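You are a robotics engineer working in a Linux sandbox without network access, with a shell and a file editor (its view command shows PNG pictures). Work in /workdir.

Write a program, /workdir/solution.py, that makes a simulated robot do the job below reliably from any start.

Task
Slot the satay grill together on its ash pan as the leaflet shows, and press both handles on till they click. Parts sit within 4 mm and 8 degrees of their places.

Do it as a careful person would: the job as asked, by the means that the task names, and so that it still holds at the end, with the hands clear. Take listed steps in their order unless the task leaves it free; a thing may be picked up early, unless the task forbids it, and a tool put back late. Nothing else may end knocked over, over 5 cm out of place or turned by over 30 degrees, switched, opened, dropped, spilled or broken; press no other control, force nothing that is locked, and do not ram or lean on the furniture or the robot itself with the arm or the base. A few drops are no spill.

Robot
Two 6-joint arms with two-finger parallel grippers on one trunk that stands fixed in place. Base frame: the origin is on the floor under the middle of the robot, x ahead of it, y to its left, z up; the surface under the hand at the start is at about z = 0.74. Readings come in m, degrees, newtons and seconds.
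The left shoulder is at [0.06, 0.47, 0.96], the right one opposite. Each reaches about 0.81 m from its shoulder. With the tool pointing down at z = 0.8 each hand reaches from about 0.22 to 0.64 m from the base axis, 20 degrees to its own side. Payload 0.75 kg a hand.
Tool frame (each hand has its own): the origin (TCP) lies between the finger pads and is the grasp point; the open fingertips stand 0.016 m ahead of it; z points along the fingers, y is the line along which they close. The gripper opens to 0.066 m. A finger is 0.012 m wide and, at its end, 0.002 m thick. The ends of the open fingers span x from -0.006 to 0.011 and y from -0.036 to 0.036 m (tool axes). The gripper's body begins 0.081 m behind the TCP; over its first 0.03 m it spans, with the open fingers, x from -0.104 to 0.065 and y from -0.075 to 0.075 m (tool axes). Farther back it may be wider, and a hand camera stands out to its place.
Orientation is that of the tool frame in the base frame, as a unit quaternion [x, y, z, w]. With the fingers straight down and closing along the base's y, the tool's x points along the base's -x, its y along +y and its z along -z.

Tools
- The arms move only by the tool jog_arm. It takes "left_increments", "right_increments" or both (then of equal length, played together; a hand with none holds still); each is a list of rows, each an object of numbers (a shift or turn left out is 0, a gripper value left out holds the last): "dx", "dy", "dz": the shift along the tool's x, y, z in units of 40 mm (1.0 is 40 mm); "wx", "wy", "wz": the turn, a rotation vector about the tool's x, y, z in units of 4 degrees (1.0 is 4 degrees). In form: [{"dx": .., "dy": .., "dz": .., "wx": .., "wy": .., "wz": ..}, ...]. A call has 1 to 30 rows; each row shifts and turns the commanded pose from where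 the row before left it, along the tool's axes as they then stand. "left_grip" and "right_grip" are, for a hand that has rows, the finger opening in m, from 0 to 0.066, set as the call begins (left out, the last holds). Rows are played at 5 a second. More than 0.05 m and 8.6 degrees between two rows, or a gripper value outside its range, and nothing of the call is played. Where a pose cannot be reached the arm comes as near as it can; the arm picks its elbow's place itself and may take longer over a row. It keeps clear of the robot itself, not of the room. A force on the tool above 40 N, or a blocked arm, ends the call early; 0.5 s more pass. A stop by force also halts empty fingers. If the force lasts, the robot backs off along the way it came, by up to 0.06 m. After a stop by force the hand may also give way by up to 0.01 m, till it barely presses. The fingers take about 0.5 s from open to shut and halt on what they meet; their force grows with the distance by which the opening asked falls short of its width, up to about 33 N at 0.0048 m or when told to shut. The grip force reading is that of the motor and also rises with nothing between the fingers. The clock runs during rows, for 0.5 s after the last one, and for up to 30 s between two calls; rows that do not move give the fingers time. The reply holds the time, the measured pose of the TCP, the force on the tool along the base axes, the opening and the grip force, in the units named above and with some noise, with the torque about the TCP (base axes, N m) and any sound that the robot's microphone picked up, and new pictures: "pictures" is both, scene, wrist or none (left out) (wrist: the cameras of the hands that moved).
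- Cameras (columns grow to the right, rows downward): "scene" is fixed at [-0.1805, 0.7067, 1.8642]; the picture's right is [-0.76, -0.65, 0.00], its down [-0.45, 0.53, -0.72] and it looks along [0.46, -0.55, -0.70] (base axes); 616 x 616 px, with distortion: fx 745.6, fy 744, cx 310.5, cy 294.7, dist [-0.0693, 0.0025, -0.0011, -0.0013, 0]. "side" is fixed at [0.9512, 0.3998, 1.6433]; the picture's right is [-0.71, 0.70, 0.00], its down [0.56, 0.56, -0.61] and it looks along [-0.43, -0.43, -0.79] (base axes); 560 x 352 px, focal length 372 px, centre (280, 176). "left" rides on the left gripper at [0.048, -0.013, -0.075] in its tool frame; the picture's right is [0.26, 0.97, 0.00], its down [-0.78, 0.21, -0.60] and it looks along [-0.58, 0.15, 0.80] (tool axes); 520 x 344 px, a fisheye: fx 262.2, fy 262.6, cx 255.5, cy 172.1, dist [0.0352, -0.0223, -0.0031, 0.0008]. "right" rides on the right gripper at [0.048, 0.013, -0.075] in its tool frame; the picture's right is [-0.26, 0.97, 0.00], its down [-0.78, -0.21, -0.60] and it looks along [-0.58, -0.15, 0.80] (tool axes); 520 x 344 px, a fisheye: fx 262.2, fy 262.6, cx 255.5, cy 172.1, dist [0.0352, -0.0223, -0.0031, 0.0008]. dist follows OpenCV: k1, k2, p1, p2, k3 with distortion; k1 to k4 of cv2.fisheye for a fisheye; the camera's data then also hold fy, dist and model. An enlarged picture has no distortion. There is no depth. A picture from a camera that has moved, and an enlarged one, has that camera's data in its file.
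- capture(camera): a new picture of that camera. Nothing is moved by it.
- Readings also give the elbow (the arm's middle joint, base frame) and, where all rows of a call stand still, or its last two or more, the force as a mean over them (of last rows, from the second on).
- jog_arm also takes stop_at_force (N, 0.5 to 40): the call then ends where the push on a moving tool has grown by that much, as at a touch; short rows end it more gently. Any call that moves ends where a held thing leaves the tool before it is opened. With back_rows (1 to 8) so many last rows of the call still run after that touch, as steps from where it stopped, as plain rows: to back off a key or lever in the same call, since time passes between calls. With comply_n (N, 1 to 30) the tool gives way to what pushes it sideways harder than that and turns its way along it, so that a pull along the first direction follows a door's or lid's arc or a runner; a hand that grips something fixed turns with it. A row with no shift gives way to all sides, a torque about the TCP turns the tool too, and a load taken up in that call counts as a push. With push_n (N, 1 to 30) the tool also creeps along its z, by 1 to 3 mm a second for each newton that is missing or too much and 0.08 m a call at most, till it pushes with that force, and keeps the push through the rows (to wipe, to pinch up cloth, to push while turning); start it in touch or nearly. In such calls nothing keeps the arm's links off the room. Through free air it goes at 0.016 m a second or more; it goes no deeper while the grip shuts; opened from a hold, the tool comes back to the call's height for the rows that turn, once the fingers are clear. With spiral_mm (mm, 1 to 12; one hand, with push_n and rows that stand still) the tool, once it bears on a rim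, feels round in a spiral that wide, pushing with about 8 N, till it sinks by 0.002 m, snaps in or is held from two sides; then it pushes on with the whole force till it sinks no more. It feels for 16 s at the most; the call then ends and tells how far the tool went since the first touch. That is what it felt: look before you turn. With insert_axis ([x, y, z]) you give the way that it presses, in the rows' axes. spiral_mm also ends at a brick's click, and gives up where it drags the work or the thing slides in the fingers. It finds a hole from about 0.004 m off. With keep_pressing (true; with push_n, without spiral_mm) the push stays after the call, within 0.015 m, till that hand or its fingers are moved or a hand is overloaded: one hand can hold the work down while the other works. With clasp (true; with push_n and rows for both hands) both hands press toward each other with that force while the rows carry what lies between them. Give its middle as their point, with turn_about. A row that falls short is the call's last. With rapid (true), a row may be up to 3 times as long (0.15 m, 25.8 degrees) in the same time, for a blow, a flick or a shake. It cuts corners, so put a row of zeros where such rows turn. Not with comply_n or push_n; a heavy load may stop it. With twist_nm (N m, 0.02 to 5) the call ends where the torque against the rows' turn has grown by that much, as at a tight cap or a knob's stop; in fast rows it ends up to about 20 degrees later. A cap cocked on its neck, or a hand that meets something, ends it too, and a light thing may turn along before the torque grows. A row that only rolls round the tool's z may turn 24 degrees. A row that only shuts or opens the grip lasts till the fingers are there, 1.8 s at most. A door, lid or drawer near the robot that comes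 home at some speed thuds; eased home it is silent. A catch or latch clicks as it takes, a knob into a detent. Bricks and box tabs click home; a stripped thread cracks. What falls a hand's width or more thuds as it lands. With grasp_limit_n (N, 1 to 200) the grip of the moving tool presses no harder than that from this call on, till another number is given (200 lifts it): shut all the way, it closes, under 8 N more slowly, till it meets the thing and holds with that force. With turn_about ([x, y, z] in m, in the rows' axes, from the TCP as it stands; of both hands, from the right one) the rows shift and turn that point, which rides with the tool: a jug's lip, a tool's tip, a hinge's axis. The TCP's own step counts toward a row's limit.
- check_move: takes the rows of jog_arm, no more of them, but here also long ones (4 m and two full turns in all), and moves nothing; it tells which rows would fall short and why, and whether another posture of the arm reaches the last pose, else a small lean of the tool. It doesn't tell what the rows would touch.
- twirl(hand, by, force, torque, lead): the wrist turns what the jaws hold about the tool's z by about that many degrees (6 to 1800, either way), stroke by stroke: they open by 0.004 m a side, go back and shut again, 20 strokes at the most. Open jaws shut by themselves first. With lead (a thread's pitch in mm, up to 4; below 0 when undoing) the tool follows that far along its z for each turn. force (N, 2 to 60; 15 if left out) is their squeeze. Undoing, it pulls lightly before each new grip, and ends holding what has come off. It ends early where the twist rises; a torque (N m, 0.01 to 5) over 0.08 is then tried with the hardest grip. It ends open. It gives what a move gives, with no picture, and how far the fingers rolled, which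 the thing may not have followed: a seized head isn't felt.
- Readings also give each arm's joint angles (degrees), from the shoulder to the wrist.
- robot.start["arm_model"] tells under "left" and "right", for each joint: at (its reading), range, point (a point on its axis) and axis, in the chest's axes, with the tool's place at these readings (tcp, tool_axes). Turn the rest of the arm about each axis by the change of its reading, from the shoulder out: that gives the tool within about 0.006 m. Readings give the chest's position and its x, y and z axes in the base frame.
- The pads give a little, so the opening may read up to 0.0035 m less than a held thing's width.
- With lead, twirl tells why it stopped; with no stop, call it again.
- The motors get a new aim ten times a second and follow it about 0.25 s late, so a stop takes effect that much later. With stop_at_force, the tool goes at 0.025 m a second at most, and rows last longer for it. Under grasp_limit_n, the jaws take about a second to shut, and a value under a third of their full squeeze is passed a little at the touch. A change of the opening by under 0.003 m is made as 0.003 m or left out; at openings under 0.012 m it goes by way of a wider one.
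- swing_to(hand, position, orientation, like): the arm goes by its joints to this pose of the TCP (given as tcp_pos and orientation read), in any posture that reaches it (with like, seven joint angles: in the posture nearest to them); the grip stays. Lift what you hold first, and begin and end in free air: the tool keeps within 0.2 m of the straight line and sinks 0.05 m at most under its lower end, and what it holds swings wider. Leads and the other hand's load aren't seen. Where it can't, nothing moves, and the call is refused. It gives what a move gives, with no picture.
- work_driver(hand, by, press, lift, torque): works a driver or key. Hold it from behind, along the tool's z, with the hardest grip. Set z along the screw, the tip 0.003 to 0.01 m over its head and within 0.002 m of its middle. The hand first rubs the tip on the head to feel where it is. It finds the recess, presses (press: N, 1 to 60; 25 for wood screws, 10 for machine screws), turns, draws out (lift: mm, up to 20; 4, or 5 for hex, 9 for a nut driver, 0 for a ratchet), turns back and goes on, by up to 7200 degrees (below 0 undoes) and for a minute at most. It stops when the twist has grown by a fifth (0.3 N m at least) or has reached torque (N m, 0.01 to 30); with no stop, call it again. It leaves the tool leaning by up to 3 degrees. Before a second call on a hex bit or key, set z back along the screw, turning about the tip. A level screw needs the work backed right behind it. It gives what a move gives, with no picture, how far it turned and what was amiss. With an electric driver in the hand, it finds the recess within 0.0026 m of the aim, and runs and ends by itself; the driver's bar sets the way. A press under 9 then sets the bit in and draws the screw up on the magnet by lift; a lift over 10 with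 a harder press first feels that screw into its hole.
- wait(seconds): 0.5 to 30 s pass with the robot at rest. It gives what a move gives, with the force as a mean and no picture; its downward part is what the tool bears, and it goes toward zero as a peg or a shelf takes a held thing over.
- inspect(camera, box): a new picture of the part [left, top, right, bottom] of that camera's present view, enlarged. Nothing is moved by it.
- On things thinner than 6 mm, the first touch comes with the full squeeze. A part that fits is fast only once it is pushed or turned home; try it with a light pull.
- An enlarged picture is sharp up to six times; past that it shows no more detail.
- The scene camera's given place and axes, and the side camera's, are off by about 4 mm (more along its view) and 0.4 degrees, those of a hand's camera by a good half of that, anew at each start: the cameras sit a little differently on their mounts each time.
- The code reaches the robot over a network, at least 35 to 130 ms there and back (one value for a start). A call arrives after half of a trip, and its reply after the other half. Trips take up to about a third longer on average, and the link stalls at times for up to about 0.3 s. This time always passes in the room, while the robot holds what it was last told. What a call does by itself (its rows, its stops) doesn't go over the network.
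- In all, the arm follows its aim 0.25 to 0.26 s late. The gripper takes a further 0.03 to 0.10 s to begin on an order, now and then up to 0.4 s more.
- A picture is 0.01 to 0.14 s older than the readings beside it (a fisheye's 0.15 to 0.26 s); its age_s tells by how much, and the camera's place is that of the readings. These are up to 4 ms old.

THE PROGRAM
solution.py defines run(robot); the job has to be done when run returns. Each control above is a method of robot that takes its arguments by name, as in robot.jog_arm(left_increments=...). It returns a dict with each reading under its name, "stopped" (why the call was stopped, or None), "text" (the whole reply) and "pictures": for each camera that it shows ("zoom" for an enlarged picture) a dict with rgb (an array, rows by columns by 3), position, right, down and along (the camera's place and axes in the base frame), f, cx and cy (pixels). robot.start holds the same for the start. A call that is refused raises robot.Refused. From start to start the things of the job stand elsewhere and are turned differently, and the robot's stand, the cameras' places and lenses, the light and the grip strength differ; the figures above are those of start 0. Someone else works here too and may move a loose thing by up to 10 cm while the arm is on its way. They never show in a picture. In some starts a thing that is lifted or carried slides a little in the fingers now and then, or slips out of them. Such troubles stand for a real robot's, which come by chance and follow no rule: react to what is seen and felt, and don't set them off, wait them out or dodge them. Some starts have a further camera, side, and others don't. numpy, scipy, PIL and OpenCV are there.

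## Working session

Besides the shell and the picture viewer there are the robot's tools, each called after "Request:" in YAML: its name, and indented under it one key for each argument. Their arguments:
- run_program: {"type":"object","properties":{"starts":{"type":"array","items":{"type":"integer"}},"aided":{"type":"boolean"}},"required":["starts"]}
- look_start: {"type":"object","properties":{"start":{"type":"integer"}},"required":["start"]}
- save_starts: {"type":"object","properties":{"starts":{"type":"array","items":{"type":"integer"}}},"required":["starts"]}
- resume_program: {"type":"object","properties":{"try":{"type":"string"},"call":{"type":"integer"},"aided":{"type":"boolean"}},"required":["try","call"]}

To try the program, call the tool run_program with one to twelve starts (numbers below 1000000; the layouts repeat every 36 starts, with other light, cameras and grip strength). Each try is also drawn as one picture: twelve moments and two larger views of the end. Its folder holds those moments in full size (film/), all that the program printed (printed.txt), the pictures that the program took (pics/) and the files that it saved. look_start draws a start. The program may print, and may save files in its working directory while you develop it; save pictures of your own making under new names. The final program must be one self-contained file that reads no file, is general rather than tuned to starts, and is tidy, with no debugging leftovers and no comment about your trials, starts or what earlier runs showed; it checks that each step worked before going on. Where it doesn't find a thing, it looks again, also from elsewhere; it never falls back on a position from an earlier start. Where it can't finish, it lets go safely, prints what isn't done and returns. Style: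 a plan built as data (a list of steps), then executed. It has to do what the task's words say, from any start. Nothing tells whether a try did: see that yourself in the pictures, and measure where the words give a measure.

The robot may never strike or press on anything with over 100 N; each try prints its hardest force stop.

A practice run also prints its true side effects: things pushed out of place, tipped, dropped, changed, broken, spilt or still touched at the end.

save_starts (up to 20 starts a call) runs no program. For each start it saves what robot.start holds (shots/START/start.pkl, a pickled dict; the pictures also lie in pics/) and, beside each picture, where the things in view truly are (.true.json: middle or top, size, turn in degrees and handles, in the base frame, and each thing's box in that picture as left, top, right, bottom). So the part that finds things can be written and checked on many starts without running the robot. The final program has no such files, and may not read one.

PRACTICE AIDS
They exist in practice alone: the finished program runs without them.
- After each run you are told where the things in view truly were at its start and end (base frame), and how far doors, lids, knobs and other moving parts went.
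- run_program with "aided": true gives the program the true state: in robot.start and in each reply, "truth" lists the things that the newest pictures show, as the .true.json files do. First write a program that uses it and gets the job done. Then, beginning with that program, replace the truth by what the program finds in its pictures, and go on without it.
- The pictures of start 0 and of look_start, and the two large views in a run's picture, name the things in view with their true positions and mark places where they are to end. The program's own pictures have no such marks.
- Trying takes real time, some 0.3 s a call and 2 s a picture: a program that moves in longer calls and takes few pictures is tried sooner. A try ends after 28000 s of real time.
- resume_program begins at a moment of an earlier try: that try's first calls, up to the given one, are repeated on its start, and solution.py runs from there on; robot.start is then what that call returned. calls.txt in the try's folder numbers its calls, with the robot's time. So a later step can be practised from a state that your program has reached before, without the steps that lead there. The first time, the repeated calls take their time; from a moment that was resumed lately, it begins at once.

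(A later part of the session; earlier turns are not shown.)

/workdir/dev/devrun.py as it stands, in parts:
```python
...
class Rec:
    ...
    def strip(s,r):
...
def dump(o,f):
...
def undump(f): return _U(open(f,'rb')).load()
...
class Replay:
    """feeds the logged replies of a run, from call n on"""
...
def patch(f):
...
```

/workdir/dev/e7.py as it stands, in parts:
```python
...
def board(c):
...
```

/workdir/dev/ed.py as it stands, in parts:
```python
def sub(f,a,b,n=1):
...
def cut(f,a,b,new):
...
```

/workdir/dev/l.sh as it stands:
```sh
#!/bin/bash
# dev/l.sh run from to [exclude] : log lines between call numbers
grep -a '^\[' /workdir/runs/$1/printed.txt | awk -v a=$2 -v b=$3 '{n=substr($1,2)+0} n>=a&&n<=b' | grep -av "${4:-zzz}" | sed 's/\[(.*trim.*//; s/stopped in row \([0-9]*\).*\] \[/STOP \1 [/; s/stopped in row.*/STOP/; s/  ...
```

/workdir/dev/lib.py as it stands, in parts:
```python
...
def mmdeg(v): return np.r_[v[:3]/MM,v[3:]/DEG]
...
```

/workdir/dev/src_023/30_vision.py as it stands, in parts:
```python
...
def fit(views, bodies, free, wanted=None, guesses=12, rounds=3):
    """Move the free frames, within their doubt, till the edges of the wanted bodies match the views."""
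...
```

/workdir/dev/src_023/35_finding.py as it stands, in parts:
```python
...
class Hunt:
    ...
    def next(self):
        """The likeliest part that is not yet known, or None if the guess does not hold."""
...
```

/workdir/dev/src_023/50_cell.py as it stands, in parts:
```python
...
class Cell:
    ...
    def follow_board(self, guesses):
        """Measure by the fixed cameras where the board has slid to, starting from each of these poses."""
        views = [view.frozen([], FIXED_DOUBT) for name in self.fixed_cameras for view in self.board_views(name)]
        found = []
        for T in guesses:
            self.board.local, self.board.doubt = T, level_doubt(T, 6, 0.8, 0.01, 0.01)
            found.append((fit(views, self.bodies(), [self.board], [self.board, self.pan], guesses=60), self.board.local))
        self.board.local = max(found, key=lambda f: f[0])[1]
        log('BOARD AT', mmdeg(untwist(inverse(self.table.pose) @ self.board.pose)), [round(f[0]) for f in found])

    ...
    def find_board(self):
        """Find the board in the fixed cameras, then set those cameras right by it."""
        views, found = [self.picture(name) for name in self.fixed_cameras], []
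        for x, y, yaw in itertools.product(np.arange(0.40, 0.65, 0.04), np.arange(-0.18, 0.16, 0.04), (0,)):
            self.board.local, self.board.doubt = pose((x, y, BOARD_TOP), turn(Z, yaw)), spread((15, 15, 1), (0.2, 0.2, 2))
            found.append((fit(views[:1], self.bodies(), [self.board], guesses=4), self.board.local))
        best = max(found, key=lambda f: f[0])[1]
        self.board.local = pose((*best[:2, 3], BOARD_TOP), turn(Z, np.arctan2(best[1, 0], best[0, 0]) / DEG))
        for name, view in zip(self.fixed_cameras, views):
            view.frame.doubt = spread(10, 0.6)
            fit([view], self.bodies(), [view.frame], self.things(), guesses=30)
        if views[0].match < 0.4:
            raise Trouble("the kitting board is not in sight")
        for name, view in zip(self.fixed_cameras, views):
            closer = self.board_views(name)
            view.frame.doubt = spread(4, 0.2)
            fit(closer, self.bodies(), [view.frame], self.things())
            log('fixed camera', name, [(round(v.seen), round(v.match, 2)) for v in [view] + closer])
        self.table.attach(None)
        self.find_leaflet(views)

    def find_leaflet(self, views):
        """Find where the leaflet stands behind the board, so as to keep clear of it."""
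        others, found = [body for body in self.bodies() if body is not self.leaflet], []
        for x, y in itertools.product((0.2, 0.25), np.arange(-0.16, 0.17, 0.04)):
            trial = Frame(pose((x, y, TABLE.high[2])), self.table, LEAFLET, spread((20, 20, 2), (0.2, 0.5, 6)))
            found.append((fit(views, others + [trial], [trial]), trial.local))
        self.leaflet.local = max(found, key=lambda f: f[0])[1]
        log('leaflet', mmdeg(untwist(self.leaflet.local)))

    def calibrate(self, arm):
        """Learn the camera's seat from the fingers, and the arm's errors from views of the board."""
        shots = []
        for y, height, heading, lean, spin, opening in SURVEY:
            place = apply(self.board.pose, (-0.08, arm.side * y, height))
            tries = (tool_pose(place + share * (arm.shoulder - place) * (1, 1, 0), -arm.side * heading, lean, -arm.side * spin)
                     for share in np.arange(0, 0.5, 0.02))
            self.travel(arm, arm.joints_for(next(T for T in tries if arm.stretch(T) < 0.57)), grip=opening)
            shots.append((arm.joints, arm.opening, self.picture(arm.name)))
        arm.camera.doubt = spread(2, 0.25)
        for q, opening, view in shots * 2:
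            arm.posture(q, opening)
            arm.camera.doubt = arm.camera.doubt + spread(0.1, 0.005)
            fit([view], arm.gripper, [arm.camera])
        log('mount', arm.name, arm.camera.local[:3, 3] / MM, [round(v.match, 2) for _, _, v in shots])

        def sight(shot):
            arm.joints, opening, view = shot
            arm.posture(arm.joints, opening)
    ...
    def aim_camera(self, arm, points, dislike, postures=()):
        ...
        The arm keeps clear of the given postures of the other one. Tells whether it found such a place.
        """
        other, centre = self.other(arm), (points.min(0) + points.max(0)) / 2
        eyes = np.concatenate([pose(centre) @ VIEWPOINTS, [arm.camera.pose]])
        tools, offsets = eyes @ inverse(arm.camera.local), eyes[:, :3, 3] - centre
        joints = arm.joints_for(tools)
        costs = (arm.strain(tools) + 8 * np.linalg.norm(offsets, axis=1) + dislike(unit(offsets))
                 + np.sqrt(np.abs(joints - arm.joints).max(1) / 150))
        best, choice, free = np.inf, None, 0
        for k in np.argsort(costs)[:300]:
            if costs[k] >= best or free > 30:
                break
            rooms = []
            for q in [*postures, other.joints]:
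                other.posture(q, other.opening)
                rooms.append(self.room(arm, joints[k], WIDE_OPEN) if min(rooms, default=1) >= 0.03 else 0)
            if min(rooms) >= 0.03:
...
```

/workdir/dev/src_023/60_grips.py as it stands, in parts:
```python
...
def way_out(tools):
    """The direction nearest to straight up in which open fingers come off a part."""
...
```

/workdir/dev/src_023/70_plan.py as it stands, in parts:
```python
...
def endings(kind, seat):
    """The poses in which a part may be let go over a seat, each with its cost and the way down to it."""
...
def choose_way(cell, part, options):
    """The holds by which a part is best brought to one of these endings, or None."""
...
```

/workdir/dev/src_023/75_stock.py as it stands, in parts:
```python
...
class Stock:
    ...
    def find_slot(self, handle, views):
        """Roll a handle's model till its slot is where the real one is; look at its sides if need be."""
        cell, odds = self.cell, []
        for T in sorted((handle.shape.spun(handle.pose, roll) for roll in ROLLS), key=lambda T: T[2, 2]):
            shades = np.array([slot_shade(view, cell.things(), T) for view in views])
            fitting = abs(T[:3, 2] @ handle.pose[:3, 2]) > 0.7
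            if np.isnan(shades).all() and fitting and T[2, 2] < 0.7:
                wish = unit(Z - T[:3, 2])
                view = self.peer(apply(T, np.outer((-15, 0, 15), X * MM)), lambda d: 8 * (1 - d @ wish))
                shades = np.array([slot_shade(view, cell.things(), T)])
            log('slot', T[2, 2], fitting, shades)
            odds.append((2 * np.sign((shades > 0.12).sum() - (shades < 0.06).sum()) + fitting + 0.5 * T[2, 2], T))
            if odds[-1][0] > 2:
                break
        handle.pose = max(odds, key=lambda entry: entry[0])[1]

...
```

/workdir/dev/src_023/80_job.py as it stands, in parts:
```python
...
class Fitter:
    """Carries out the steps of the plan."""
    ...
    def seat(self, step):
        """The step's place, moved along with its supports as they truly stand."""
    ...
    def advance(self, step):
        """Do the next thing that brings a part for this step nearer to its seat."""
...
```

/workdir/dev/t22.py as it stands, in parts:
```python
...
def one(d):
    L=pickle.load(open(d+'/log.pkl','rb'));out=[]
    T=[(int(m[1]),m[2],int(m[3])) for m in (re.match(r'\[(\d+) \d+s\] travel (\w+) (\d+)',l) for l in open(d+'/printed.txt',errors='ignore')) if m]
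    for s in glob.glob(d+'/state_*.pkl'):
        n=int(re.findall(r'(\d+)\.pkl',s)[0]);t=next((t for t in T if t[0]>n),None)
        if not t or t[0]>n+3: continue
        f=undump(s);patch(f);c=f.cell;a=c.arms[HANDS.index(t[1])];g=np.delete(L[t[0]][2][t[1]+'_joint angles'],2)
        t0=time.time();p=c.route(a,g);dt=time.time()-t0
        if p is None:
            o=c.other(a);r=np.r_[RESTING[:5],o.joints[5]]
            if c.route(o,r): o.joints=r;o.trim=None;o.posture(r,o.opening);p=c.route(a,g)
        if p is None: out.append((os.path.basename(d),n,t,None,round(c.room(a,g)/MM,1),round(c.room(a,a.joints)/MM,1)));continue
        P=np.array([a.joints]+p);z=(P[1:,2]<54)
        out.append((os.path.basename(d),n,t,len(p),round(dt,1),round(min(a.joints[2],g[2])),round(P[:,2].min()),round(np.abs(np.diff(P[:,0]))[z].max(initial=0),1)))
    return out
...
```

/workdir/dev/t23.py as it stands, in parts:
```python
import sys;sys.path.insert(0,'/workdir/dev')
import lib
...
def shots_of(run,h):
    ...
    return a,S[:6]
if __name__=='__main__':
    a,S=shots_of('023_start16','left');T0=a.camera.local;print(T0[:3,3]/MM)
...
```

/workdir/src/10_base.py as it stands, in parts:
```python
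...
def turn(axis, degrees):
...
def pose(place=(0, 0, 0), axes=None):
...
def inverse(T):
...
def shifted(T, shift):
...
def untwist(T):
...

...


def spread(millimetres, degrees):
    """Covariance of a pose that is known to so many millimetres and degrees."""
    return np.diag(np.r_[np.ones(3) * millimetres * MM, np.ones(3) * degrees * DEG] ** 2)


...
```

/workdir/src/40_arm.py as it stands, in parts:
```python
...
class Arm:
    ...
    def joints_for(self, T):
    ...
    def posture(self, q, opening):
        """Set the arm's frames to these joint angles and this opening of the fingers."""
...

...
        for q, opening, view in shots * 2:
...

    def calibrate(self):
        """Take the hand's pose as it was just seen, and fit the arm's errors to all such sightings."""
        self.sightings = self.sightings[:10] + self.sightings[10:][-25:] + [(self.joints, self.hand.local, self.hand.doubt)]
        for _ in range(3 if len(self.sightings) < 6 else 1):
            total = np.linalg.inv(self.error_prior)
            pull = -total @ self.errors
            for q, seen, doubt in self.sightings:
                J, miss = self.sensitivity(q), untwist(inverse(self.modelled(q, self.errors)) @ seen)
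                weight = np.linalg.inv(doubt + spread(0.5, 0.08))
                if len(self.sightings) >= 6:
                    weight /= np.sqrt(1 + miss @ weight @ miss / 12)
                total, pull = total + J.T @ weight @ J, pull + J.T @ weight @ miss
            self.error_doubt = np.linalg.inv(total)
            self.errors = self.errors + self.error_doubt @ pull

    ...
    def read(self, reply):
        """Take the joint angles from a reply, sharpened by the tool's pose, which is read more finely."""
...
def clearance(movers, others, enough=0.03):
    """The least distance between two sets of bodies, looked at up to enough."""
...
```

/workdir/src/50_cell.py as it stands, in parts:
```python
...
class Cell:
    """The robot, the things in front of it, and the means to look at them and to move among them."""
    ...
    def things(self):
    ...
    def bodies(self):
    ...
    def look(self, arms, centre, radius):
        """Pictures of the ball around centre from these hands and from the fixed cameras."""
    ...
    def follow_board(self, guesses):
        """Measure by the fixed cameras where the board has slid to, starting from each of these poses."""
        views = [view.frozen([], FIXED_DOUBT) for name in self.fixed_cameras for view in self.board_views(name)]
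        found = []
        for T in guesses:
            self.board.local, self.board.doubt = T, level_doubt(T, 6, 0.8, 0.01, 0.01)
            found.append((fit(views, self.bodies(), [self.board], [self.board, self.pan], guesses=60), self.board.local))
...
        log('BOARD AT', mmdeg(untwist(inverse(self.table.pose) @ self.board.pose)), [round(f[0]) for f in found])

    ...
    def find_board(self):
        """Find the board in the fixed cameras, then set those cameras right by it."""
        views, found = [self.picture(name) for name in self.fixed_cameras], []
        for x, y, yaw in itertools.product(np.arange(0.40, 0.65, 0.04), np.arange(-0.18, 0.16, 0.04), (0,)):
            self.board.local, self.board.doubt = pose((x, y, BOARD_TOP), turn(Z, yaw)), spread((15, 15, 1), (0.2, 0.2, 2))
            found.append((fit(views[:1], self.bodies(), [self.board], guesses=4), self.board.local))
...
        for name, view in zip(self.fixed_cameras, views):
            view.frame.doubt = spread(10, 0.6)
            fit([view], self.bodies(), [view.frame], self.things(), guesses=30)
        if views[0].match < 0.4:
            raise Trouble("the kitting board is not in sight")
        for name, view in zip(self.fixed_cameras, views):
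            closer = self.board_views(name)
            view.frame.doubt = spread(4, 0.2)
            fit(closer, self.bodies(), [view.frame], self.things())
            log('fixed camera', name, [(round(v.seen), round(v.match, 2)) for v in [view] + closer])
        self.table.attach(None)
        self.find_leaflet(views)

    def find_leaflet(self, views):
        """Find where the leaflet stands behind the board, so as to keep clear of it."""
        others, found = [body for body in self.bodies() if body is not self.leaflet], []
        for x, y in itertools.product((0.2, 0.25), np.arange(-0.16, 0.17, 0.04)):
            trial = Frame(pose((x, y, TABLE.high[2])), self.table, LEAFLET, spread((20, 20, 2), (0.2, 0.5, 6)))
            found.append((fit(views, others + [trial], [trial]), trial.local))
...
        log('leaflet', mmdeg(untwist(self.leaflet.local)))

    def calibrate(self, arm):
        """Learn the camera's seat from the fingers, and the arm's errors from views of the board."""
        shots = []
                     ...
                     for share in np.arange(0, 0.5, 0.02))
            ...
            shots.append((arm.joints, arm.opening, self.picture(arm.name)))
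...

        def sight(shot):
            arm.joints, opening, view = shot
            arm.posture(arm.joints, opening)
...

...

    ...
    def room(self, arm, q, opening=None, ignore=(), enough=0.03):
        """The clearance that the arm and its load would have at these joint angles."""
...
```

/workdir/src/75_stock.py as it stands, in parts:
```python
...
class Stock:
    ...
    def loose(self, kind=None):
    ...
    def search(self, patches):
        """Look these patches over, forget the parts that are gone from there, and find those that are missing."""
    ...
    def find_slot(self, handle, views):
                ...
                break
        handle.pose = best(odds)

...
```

View /workdir/v/m.png

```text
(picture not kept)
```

```bash
cd /workdir && cat > /tmp/e.py <<'E'
import sys;sys.path.insert(0,'/workdir/dev')
from ed import *
cut('50','''        arm.camera.doubt = spread(2, 0.25)
''','''
        def sight(shot):''','''        arm.seat_camera(shots)
''')
sub('40','''    def calibrate(self):''','''    def seat_camera(self, shots):
        """Learn how the camera sits on the hand from the fingers' outlines in some shots."""
        camera, told, found = self.camera, self.camera.local, []
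        for q, opening, view in shots:
            self.posture(q, opening)
            camera.local, camera.doubt = told, spread((2.5, 2.5, 5), 0.25)
            found.append((fit([view], self.gripper, [camera], guesses=150, rounds=5), camera.local))
        camera.local, camera.doubt = best(found), spread(1, 0.25)
        for q, opening, view in shots * 2:
            self.posture(q, opening)
            camera.doubt = camera.doubt + spread(0.1, 0.005)
            fit([view], self.gripper, [camera])
        log('mount', self.name, camera.local[:3, 3] / MM, [round(v.match, 2) for _, _, v in shots])

    def calibrate(self):''')
sub('10','''def spread(millimetres''','''def best(scored):
    """The thing with the highest score out of pairs of a score and a thing."""
    return max(scored, key=lambda pair: pair[0])[1]


def spread(millimetres''')
sub('50','self.board.local = max(found, key=lambda f: f[0])[1]','self.board.local = best(found)')
sub('50','self.leaflet.local = max(found, key=lambda f: f[0])[1]','self.leaflet.local = best(found)')
sub('50','''        best = max(found, key=lambda f: f[0])[1]
        self.board.local = pose((*best[:2, 3], BOARD_TOP), turn(Z, np.arctan2(best[1, 0], best[0, 0]) / DEG))''','''        T = best(found)
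        self.board.local = pose((*T[:2, 3], BOARD_TOP), turn(Z, np.arctan2(T[1, 0], T[0, 0]) / DEG))''')
sub('75','max(odds, key=lambda entry: entry[0])[1]','best(odds)')
s=open('/workdir/src/50_cell.py').read();i=s.index('        best, choice, free = np.inf')
import re
open('/workdir/src/50_cell.py','w').write(s[:i]+re.sub(r'\bbest\b','least',s[i:]))
E
python3 /tmp/e.py; grep -n "\bbest\b" src/*.py | grep -v "best("
cat > /tmp/a.py <<'E'
import sys;sys.path.insert(0,'/workdir/dev')
from t23 import *
lib.log=lambda *a:None
o=[]
for d in sorted(glob.glob('/workdir/runs/02[23]*')):
    for h in HANDS:
        a,S=shots_of(os.path.basename(d),h);T0=a.camera.local;a.seat_camera(S);o.append(np.r_[np.mean([v.match for _,_,v in S]),mmdeg(untwist(inverse(T0)@a.camera.local))])
o=np.array(o);print(o.min(0),o.mean(0),o.std(0),o.max(0),sep='\n')
E
python3 /tmp/a.py; grep -ah "fixed camera" runs/02[23]*/printed.txt | python3 -c "
import sys
R=[(min(m for s,m in eval(l[l.index('[(',3):]) if s>20),l.strip()) for l in sys.stdin]
for r in sorted(R)[:3]: print(r[1])"
python3 -c "
import cv2;i=cv2.imread('/workdir/runs/023_start45/o0582_bar.jpg');cv2.imwrite('/workdir/v/m.png',i[:,:1300])"; dev/l.sh 023_start45 560 583 'glide\|travel' 150
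```

```text
src/30_vision.py:164:    best = np.argsort(-merit, 1)[:, :count]
src/30_vision.py:165:    merit = np.take_along_axis(merit, best, 1)
src/30_vision.py:166:    return np.where(merit > 0, np.take_along_axis(place, best, 1), 0), merit
src/30_vision.py:199:        """Climb from a motion to the nearest best one. Gives its score, it, and its information."""
src/35_finding.py:96:        """The best pose by colour that a round of random trials comes to, and its merit."""
src/35_finding.py:106:            best = (broods.argmax(1) + 25 * np.arange(len(broods)))[np.argsort(-broods.max(1))[:keep]].repeat(25)
src/35_finding.py:107:            shake = random.normal(0, scale, (len(best), 6)) * (np.arange(len(best)) % 25 > 0)[:, None]
src/35_finding.py:108:            places = places[best] + shake[:, :3] * (8 * MM, 8 * MM, 4 * MM)
src/35_finding.py:109:            turns = Rotation.from_rotvec(shake[:, 3:] * (0.1, 0.1, 0.25)) * turns[best]
src/70_plan.py:130:    """The holds by which a part is best brought to one of these endings, or None."""
[ 0.87 -4.09 -3.41 -5.72 -0.42 -0.34 -0.41]
[ 0.91 -0.44 -0.06  0.26  0.03  0.02 -0.  ]
[0.02 1.74 1.87 3.23 0.15 0.16 0.16]
[0.96 3.57 3.61 8.62 0.34 0.39 0.29]
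[7 14s] fixed camera scene [(102, 0.94), (4, 0.6), (24, 0.48), (272, 0.91)]
[7 17s] fixed camera scene [(102, 0.94), (4, 0.59), (24, 0.48), (272, 0.91)]
[10 14s] fixed camera side [(68, 0.9), (39, 0.64), (138, 0.8), (156, 0.82)]
[560] aim left 4.525854340857195 31 [-0.12 0.21 0.13]
[566] see bar 48 0.69 [ 0.29 -0.26 1.67 0.15 -0.7 0.02] 
[567] line [-0.39 0.62 1.08 0.11 0.18 0.02]
[568] down -2 [-0.2 0.24 -0.18 -0.12 0.16 -0.06] [-8.5, -8.9, 3.8]
[576] see bar 52 0.76 [ 0.31 0. -0.41 1.29 -0.16 -0.31] 
[576] PLACED inner right bar 0.6 mm 1.3 deg [ -0.33 -35.83 84.59]
[576] STEP outer right bar t 941.1
[576] way directly 1.3 r#2 c0.8 lean8 at(-30,19) w8/22 s309 n15 | r#0 c0.4 lean8 at(-30,19) w8/36 s559 n49
[582] see bar 37 0.8 [-0.22 0.02 -0.21 0.26 0.02 -0.1 ] 
```

View /workdir/v/m.png

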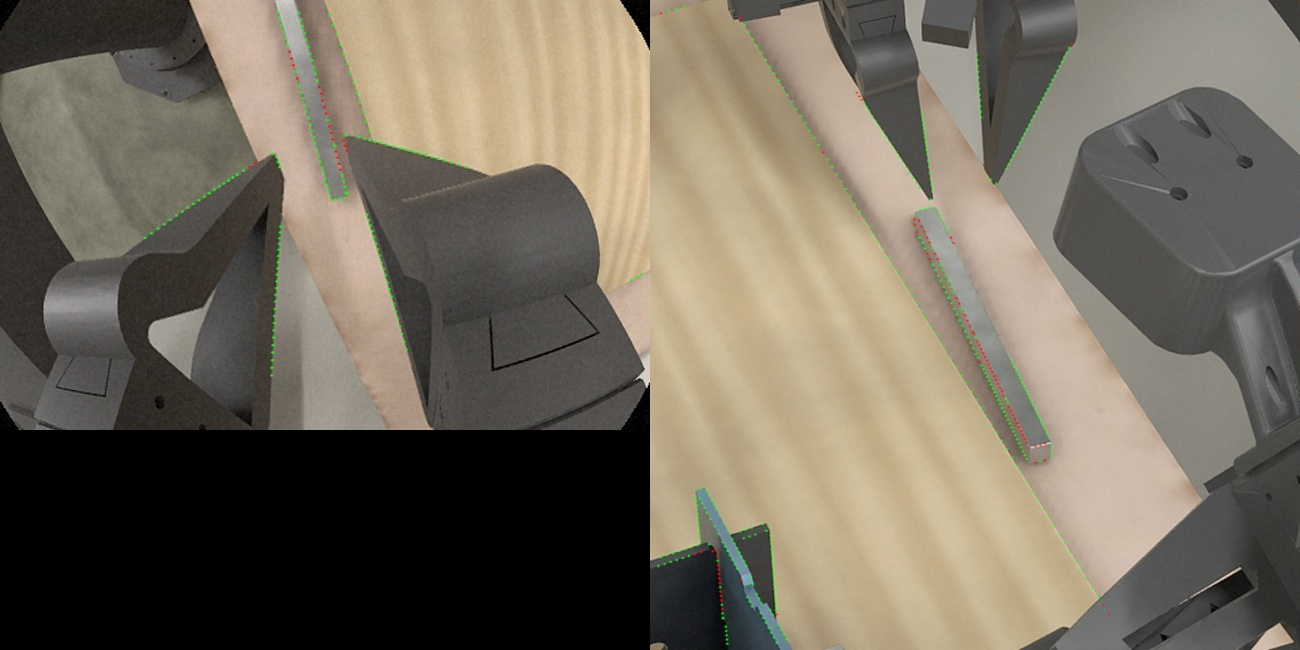

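```bash
cd /workdir && sed -i '164,166s/\bbest\b/tops/g' src/30_vision.py && sed -i '106,109s/\bbest\b/fittest/g' src/35_finding.py && cat > dev/t24.py <<'E'
# replay all observations of a run with a hook: hook(fitter, part, views, doubt, call)
import sys;sys.path.insert(0,'/workdir/dev')
import lib
from lib import *
from multiprocessing import Pool
def replay(run,hook,kinds):
    lib.log=lib.snap=lib.dump=lambda *a:None
    out=[];obs=Fitter.observe;look=Cell.look;V=[None]
    def look2(s,*a): V[0]=look(s,*a);return V[0]
    def obs2(s,arms,part,doubt,*a,**k):
        ok=obs(s,arms,part,doubt,*a,**k);keep=part.local,part.seen,part.match,part.doubt
        out.append((run,R.n,hook(s,part,V[0],doubt)));part.local,part.seen,part.match,part.doubt=keep;return ok
    Fitter.observe,Cell.look=obs2,look2;R=Replay(run,0)
    for s in sorted(glob.glob(f'/workdir/runs/{run}/state_*.pkl'),key=lambda s:int(re.findall(r'(\d+)\.pkl',s)[0])):
        R.n=int(re.findall(r'(\d+)\.pkl',s)[0]);Rec(R);f=undump(s);patch(f)
        step=next((p for p in PLAN if p.name not in f.fitted),None)
        if step and step.kind in kinds:
            try: f.advance(step)
            except (SystemExit,Trouble,KeyError): pass
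    Fitter.observe,Cell.look=obs,look
    return out
def hook(f,part,views,doubt):
    t=time.time();T=part.local;m0=part.match;S=[]
    for x in np.arange(-96,97,8):
        part.local,part.doubt=T@pose(x*MM*X),doubt+spread((4,0,0),0)
        s=fit(views,f.cell.bodies(),[part],[part]);S.append((round(s,1),round(part.match,2),round(part.seen),round((inverse(T)@part.local)[0,3]/MM,1)))
    far=[s for s in S if abs(s[3])>3]
    return round(m0,2),S[12],max(far),max(far,key=lambda s:s[1]),round(time.time()-t,1)
def one(r): return replay(r,hook,['bar'])
if __name__=='__main__':
    R=sum(Pool(2).map(one,sys.argv[1:]),[]);pickle.dump(R,open('/tmp/R.pkl','wb'));print(len(R))
    for r in sorted(R,key=lambda r:r[2][1][0]-r[2][2][0])[:28]: print(r[0],r[1],*r[2])
E
time python3 dev/t24.py 023_start45 023_start50 023_start41 023_start42
```

```text
63
023_start45 626 0.39 (28.1, 0.39, 38, 3.5) (59.5, 0.76, 40, -64.8) (59.5, 0.76, 40, -64.8) 1.0
023_start45 620 0.34 (26.9, 0.36, 40, 4.8) (57.5, 0.74, 41, -63.7) (57.5, 0.74, 41, -63.7) 1.0
023_start45 608 0.33 (25.4, 0.36, 40, -6.9) (55.5, 0.71, 41, -64.3) (55.5, 0.71, 41, -64.3) 1.0
023_start45 614 0.39 (28.7, 0.39, 41, 3.9) (58.6, 0.75, 40, -63.8) (58.6, 0.75, 40, -63.8) 1.0
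023_start45 596 0.35 (28.9, 0.38, 41, 3.2) (56.8, 0.72, 39, -65.7) (56.7, 0.72, 40, -66.0) 0.9
023_start45 602 0.37 (34.4, 0.42, 42, -6.7) (58.7, 0.74, 40, -64.1) (58.6, 0.75, 41, -63.8) 0.9
023_start50 386 0.61 (32.5, 0.65, 24, -0.2) (55.9, 0.95, 26, 24.0) (53.8, 0.96, 26, 24.0) 0.7
023_start50 428 0.39 (30.6, 0.39, 41, -2.9) (54.0, 0.8, 35, 20.1) (54.0, 0.8, 35, 20.1) 0.8
023_start50 434 0.4 (30.8, 0.42, 39, 3.4) (53.3, 0.8, 35, 19.6) (53.0, 0.8, 35, 19.6) 0.9
023_start50 412 0.61 (40.2, 0.58, 35, -5.7) (60.5, 0.81, 37, 20.3) (60.5, 0.81, 37, 20.3) 1.1
023_start50 400 0.46 (35.9, 0.47, 40, 0.4) (54.9, 0.78, 36, 21.6) (54.9, 0.78, 36, 21.6) 1.1
023_start50 380 0.53 (23.4, 0.5, 21, -4.7) (39.5, 0.95, 18, 23.0) (35.2, 0.97, 17, 23.0) 0.7
023_start50 417 0.66 (31.1, 0.71, 21, 2.8) (37.8, 0.87, 21, 20.5) (37.8, 0.87, 21, 20.5) 0.6
023_start42 639 0.67 (50.2, 0.77, 34, -7.6) (56.4, 0.94, 31, -17.5) (56.4, 0.94, 31, -17.5) 0.7
023_start42 576 0.87 (45.5, 0.81, 29, -0.0) (44.3, 0.74, 32, 6.7) (44.3, 0.74, 32, 6.7) 0.9
023_start45 503 0.91 (55.5, 0.99, 24, 0.1) (49.5, 0.83, 26, -11.1) (44.8, 0.93, 20, 16.6) 0.6
023_start45 470 0.85 (54.5, 0.85, 35, 0.0) (48.3, 0.74, 36, 15.4) (48.3, 0.74, 36, 15.4) 0.9
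023_start50 347 1.0 (44.1, 1.0, 19, -0.1) (37.4, 0.86, 19, -10.4) (37.4, 0.86, 19, -10.4) 0.7
023_start41 478 0.86 (55.0, 0.86, 34, -0.0) (48.3, 0.76, 34, 3.2) (48.3, 0.76, 34, 3.2) 1.1
023_start41 402 0.99 (33.5, 1.0, 15, -0.1) (26.4, 0.66, 19, 17.5) (23.3, 0.77, 14, -10.8) 0.6
023_start45 582 0.8 (56.2, 0.81, 37, 0.6) (48.6, 0.68, 39, 6.4) (48.6, 0.68, 39, 6.4) 0.8
023_start42 484 0.96 (56.3, 0.98, 26, -0.1) (45.8, 0.86, 26, -4.8) (45.8, 0.86, 26, -4.8) 0.8
023_start42 562 0.97 (59.4, 0.98, 28, -0.0) (47.8, 0.82, 27, 12.9) (47.8, 0.82, 27, 12.9) 0.8
023_start45 519 0.87 (64.3, 0.88, 35, -0.0) (52.3, 0.74, 36, -14.9) (50.7, 0.75, 35, 7.6) 1.2
023_start42 528 0.91 (49.3, 0.9, 27, -0.0) (37.2, 0.7, 26, 14.8) (36.4, 0.76, 24, 24.8) 0.9
023_start42 649 0.94 (53.2, 0.93, 28, -0.0) (41.1, 0.71, 29, 17.6) (41.1, 0.71, 29, 17.6) 0.7
023_start45 535 0.84 (71.3, 0.84, 43, 0.0) (58.9, 0.66, 47, -19.5) (58.6, 0.72, 45, 4.2) 1.2
023_start45 428 0.91 (55.5, 0.91, 28, -0.0) (42.0, 0.7, 28, -14.6) (42.0, 0.7, 28, -14.6) 0.7
real	1m59.342s
user	2m45.261s
sys	0m0.435s
```

```bash
cd /workdir; grep -a "slot" runs/023_start37/printed.txt | cut -c1-150; dev/l.sh 023_start37 655 690 'glide\|travel' 170; dev/l.sh 023_start37 1045 1060 zzz 170;  echo; dev/l.sh 023_start53 622 624 zzz 200 | head -5; ls runs/023_start37/o06[5-9]*
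```

```text
[57 120s] slot -0.9999999961024355 True [ nan  nan 0.   0.02 0.01 0.01  nan 0.01  nan 0.01 0.   0.01]
[57 120s] slot -4.1737358320690336e-05 False [ nan  nan 0.13  nan  nan  nan  nan  nan  nan  nan  nan  nan]
[57 120s] slot 4.173735832056787e-05 False [  nan   nan   nan   nan   nan  0.01   nan  0.     nan -0.01   nan -0.01]
[57 120s] slot 0.9999999961024355 True [nan nan nan nan nan nan nan nan nan nan nan nan]
[57 124s] slot -0.9764837274465785 True [ nan  nan 0.01  nan 0.02 0.03  nan 0.01  nan 0.01 0.02 0.  ]
[57 124s] slot -0.07253472332565145 False [nan nan nan nan  0. -0. nan -0. nan  0.  0.  0.]
[57 124s] slot 0.07253472332565132 False [nan nan nan nan nan nan nan nan nan nan nan nan]
[57 124s] slot 0.9764837274465785 True [nan nan nan nan nan nan nan nan nan nan nan nan]
[656] see bar 40 0.79 [ 0.5 -0.59 -0.14 -1.62 -0.23 -0.34] 
[656] PLACED outer right bar 0.7 mm 1.7 deg [ -0.54 -71.48 84.86]
[656] STEP right handle t 1017.7
[656] way directly 14.2 r#0 c0.3 lean12 at(-3,12) w24/52 s344 n12 | r#0 c13.9 lean90 at(-3,12) w24/28 s452 n27
[662] see handle 48 0.77 [-1.23 -0.12 -0.12 0.42 1.53 1.96] 
[666] grasp right handle 21.1 [-0.99 0.18 0.09 -0.12 -0.12 -0.21]
[667] way directly 13.9 r#0 c13.9 lean90 at(-2,12) w24/28 s452 n1
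[669] aim left 4.248370329078952 31 [-0.09 0.16 0.1 ]
[675] see handle 59 0.74 [ 1.11 -0.31 -0.26 0.14 -1.2 -1.44] 
[676] line [-0.77 -1.14 0.87 -0.33 0.26 0.14]
[677] down 11 [ 0.33 0.61 18.86 0.51 -0.43 -0.19] [-9.9, -5.5, 10.9]
[678] down 11 [ 2.31 -1.54 16.94 0.41 -0.52 -0.21] [-11.1, -8.2, 11.2]
[679] down 11 [ 1.77 -1.5 17.14 0.52 -0.89 0.01] [-12.3, -7.3, 9.7]
[685] see handle 59 0.75 [-0.09 0.09 -0.02 0.46 0.03 0.22] 
[686] line [-0.04 1.68 0.54 -0.28 0.02 0.16]
[687] line [-0.77 -0.41 0.63 -0.1 -0.24 0.01]
[688] down 11 [ 0.13 -0.8 17.85 0.6 -0.57 -0.26] [-11.8, -5.4, 12.2]
[689] down 11 [ 1.9 -2.8 16.76 0.49 -0.54 -0.11] [-10.5, -8.0, 9.5]
[690] down 11 [ 2.31 -2.65 16.76 0.62 -0.66 -0.04] [-12.6, -8.7, 11.6]
[1046] see handle 62 0.69 [ 0.04 0.41 -0.2 0.43 -0.24 0.37] 
[1047] line [-0.24 -0.83 -0.53 0.03 0.13 -0.09]
[1048] down 11 [ 1.37 -0.3 18.13 0.64 -0.32 -0.13] [-11.2, -4.4, 10.2]
[1049] down 11 [ 2.31 -2.14 17.14 0.86 -0.82 0.01] [-11.2, -5.8, 10.1]
[1050] down 11 [ 3.69 -2.42 16.86 0.91 -0.97 -0.15] [-8.8, -3.9, 10.0]
[1051] TROUBLE the right handle does not go in
[1054] REPLY ['STOP 10 [0.4, 0.6, 2.1]
[1055] travel left 14 err [-0.42 -0.12 -0.07 0.4 0.25 -0.33]
[1056] REPLY ['heard: thud'] [11.4, 3.7, 4.1]
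[1056] travel right 20 err [ 0.76 0.05 -0.58 -0.68 0.59 0.85]

[622] see bar 39 0.81 [ 0.1 -0.13 -0.39 1.42 0.1 -0.02] 
[622] PLACED inner right bar 0.4 mm 1.4 deg [ 0.11 -36.02 84.61]
[622] STEP outer right bar t 962.7
[622] way by_the_board 20.9 r#2 c14.9 lean50 at(60,17) w8/12 s414 n493 | r#9 c2.7 lean48 at(60,17) w8/36 s341 n7241 | r#9 c0.4 lean8 at(-30,19) w8/36 s455 n7241 | r#0 c0.4 lean8 at(-30,19) w8/36 s556 
[623] TROUBLE the right arm finds no free way
runs/023_start37/o0656_bar.jpg
runs/023_start37/o0662_handle.jpg
runs/023_start37/o0675_handle.jpg
runs/023_start37/o0685_handle.jpg
runs/023_start37/o0696_handle.jpg
```

```bash
cd /workdir && python3 - <<'E'
import cv2,numpy as np
a=cv2.imread('runs/023_start37/o0057_stock.jpg');b=cv2.imread('runs/023_start37/o0675_handle.jpg');c=cv2.imread('runs/023_start37/o0662_handle.jpg')
cv2.imwrite('v/m.png',np.vstack([np.hstack([a[:430,1300:1950],c[:430,:650]]),b[:,:1300]]))
E
sed -n '/^def slot_shade/,/^class\|^def [a-r]/p' src/35_finding.py
```

```text
def slot_shade(view, bodies, T):
    """How much darker a handle's underside is along its middle, were the handle at T; nan if it doesn't show."""
    eye = view.frame.pose[:3, 3]
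    points = apply(T, np.stack(np.meshgrid(np.arange(-15, 16, 5), np.arange(-8, 9), 0), -1)[:, :, 0] * MM)
    if unit(eye - T[:3, 3]) @ T[:3, 2] > -0.35 or visible(view, bodies, points[4:-4].reshape(-1, 3)).mean() < 0.8:
        return np.nan
    profile = np.convolve(np.median(tint(view.colours(view.project(points)))[..., 0], axis=1), np.ones(2) / 2, "valid")
    return max(min(profile[:k].max(), profile[k:].max()) - profile[k] for k in range(4, len(profile) - 4))
```

View /workdir/v/m.png

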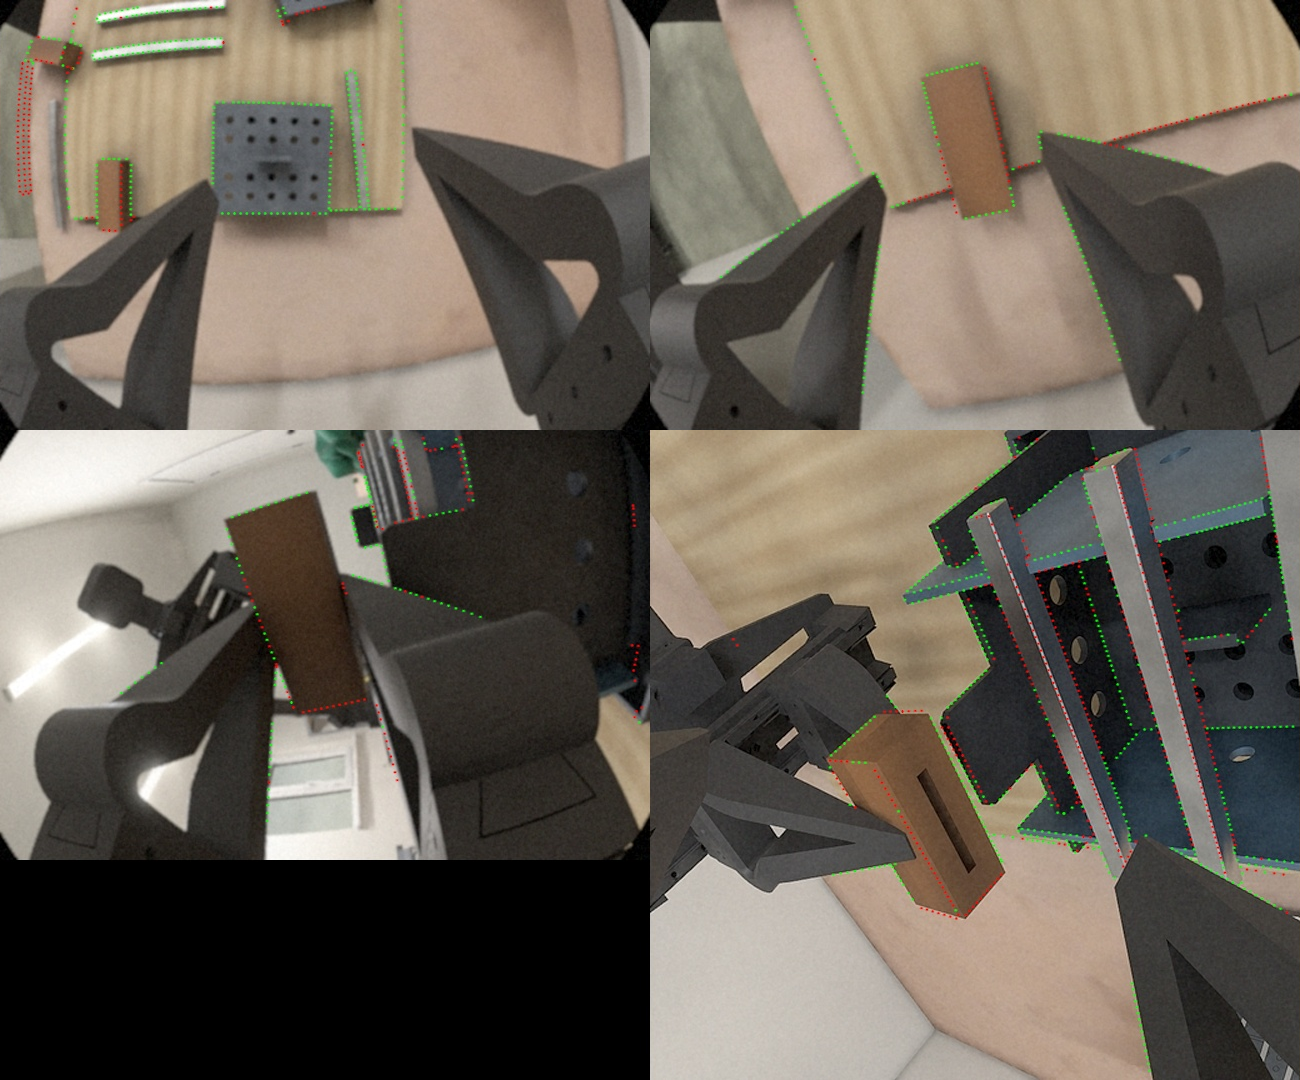

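```bash
cd /workdir; grep -a "\] slot" runs/01[67]*/printed.txt runs/02[123]*/printed.txt | python3 -c "
import sys,re,numpy as np
for l in sys.stdin:
    m=re.search(r'runs/(\w+)/.*slot (\S+) (\w+) \[(.*)',l);v=np.array([float(x) for x in m[4].replace(']','').split()]);v=v[~np.isnan(v)]
    if len(v) and v.max()>.055: print(m[1],round(float(m[2]),1),m[3],v)
"; cat > /tmp/a.py <<'E'
import sys;sys.path.insert(0,'/workdir/dev')
import lib
from lib import *
f=undump('/workdir/runs/023_start53/state_622.pkl');c=f.cell;a=c.arms[1];p=f.stock.loose('bar')[0];st=STEPS['outer right bar']
print(p.pose[:3,3]/MM,p.pose[:3,0],c.board.pose[:3,3]/MM,a.opening)
t=time.time();h=choose_way(c,p,endings('bar',f.seat(st)))[0];print(time.time()-t)
for up in (0,.02,.045,.08):
  q=a.joints_for(shifted(h.where@h.grip,up*way_out(h.where@h.grip)));print(up,q,c.room(a,q))
  a.posture(q,a.opening)
  for t in c.things():
    for k,m in enumerate(a.gripper+a.links):
        d=clearance([m],[t])
        if d<.012 and t is not p: print('  ',k,t.kind,t.shape.low,d)
print(h.where@h.grip)
E
python3 /tmp/a.py
```

```text
016_start13 -0.0 True [0.33 0.21 0.35 0.2  0.32]
016_start5 -1.0 False [0.06 0.05 0.06 0.06 0.06 0.05 0.06]
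016_start5 0.0 True [0.2  0.71 0.44 0.59 0.77 0.52 0.73 0.47]
017_start13 -0.0 True [0.33 0.21 0.36 0.2  0.32]
017_start17 0.0 True [0.95]
017_start2 -0.0 False [0.1 0.  0.  0.  0.  0.  0.  0. ]
021_start14 -0.0 False [0.06 0.03 0.   0.01 0.  ]
021_start14 -0.0 False [0.28]
021_start17 0.0 True [1.01]
021_start5 -1.0 False [0.05 0.06 0.06 0.05 0.06 0.05 0.05]
021_start5 0.0 True [0.25 0.73 0.44 0.59 0.79 0.52 0.75 0.47]
021_start6 -0.1 False [0.14 0.01 0.01 0.01 0.   0.02 0.  ]
022_start0 -0.0 False [0.02 0.04 0.05 0.07 0.04 0.04]
022_start15 -0.0 False [0.16 0.   0.   0.   0.  ]
022_start16 -0.0 False [0.04 0.05 0.01 0.07 0.05]
023_start16 -0.0 False [0.04 0.05 0.01 0.06 0.05]
023_start37 -0.0 False [0.13]
023_start38 -0.0 False [ 0.15 -0.01 -0.   -0.   -0.   -0.  ]
023_start41 -1.0 False [0.06 0.07 0.09 0.06 0.07 0.11 0.06 0.11]
023_start41 0.0 True [0.76 1.05 0.84 1.06 0.52 1.   0.57]
023_start49 -0.0 True [0.26 0.5  0.37 0.43 0.39]
023_start50 -0.2 False [0.15]
023_start53 -0.0 True [0.74]
[ 532.51 -147.08  758.49] [-1.    0.   -0.04] [515.1  -23.93 750.  ] 0.036
[0 13s] way by_the_board 20.9 r#2 c14.9 lean50 at(60,17) w8/12 s414 n493 | r#9 c2.7 lean48 at(60,17) w8/36 s341 n7241 | r#9 c0.4 lean8 at(-30,19) w8/36 s455 n7241 | r#0 c0.4 lean8 at(-30,19) w8/36 s556 n114
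12.743818998336792
0 [ 53.21  40.52 104.98 -94.78  36.38 132.62] -0.00403769225388506
   1 kitting board [-0.16 -0.43 -0.01] 0.008341833069069708
   2 kitting board [-0.16 -0.43 -0.01] 0.008341833069069708
   2 None [-0.07 -0.12  0.  ] -0.000634448196724641
   2 end plate [-0.06 -0.    0.  ] -0.00403769225388506
   4 end plate [-0.06 -0.    0.  ] 0.01190540922621297
   2 side plate [-0.12 -0.    0.  ] -0.00039599918382484355
   2 grate [-0.05 -0.04  0.  ] 0.002572697411971213
0.02 [ 53.21  37.47 105.57 -91.63  36.35 128.63] -0.004107402962340138
   2 None [-0.07 -0.12  0.  ] 0.00739506388652314
   2 end plate [-0.06 -0.    0.  ] -0.004107402962340138
   2 side plate [-0.12 -0.    0.  ] -0.001318219808887783
   2 grate [-0.05 -0.04  0.  ] 0.00501904867923917
0.045 [ 53.21  33.8  105.97 -87.44  36.51 123.31] -0.003854093096812997
   2 end plate [-0.06 -0.    0.  ] -0.003854093096812997
   2 side plate [-0.12 -0.    0.  ] -0.0007367250047782101
0.08 [ 53.21  28.97 105.86 -81.27  37.21 115.44] 0.0004794854334407156
   2 end plate [-0.06 -0.    0.  ] 0.004303367969932824
   2 side plate [-0.12 -0.    0.  ] 0.0004794854334407156
[[-0.64  0.    0.77  0.47]
 [ 0.    1.   -0.   -0.15]
 [-0.77 -0.   -0.64  0.78]
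 [ 0.    0.    0.    1.  ]]
```

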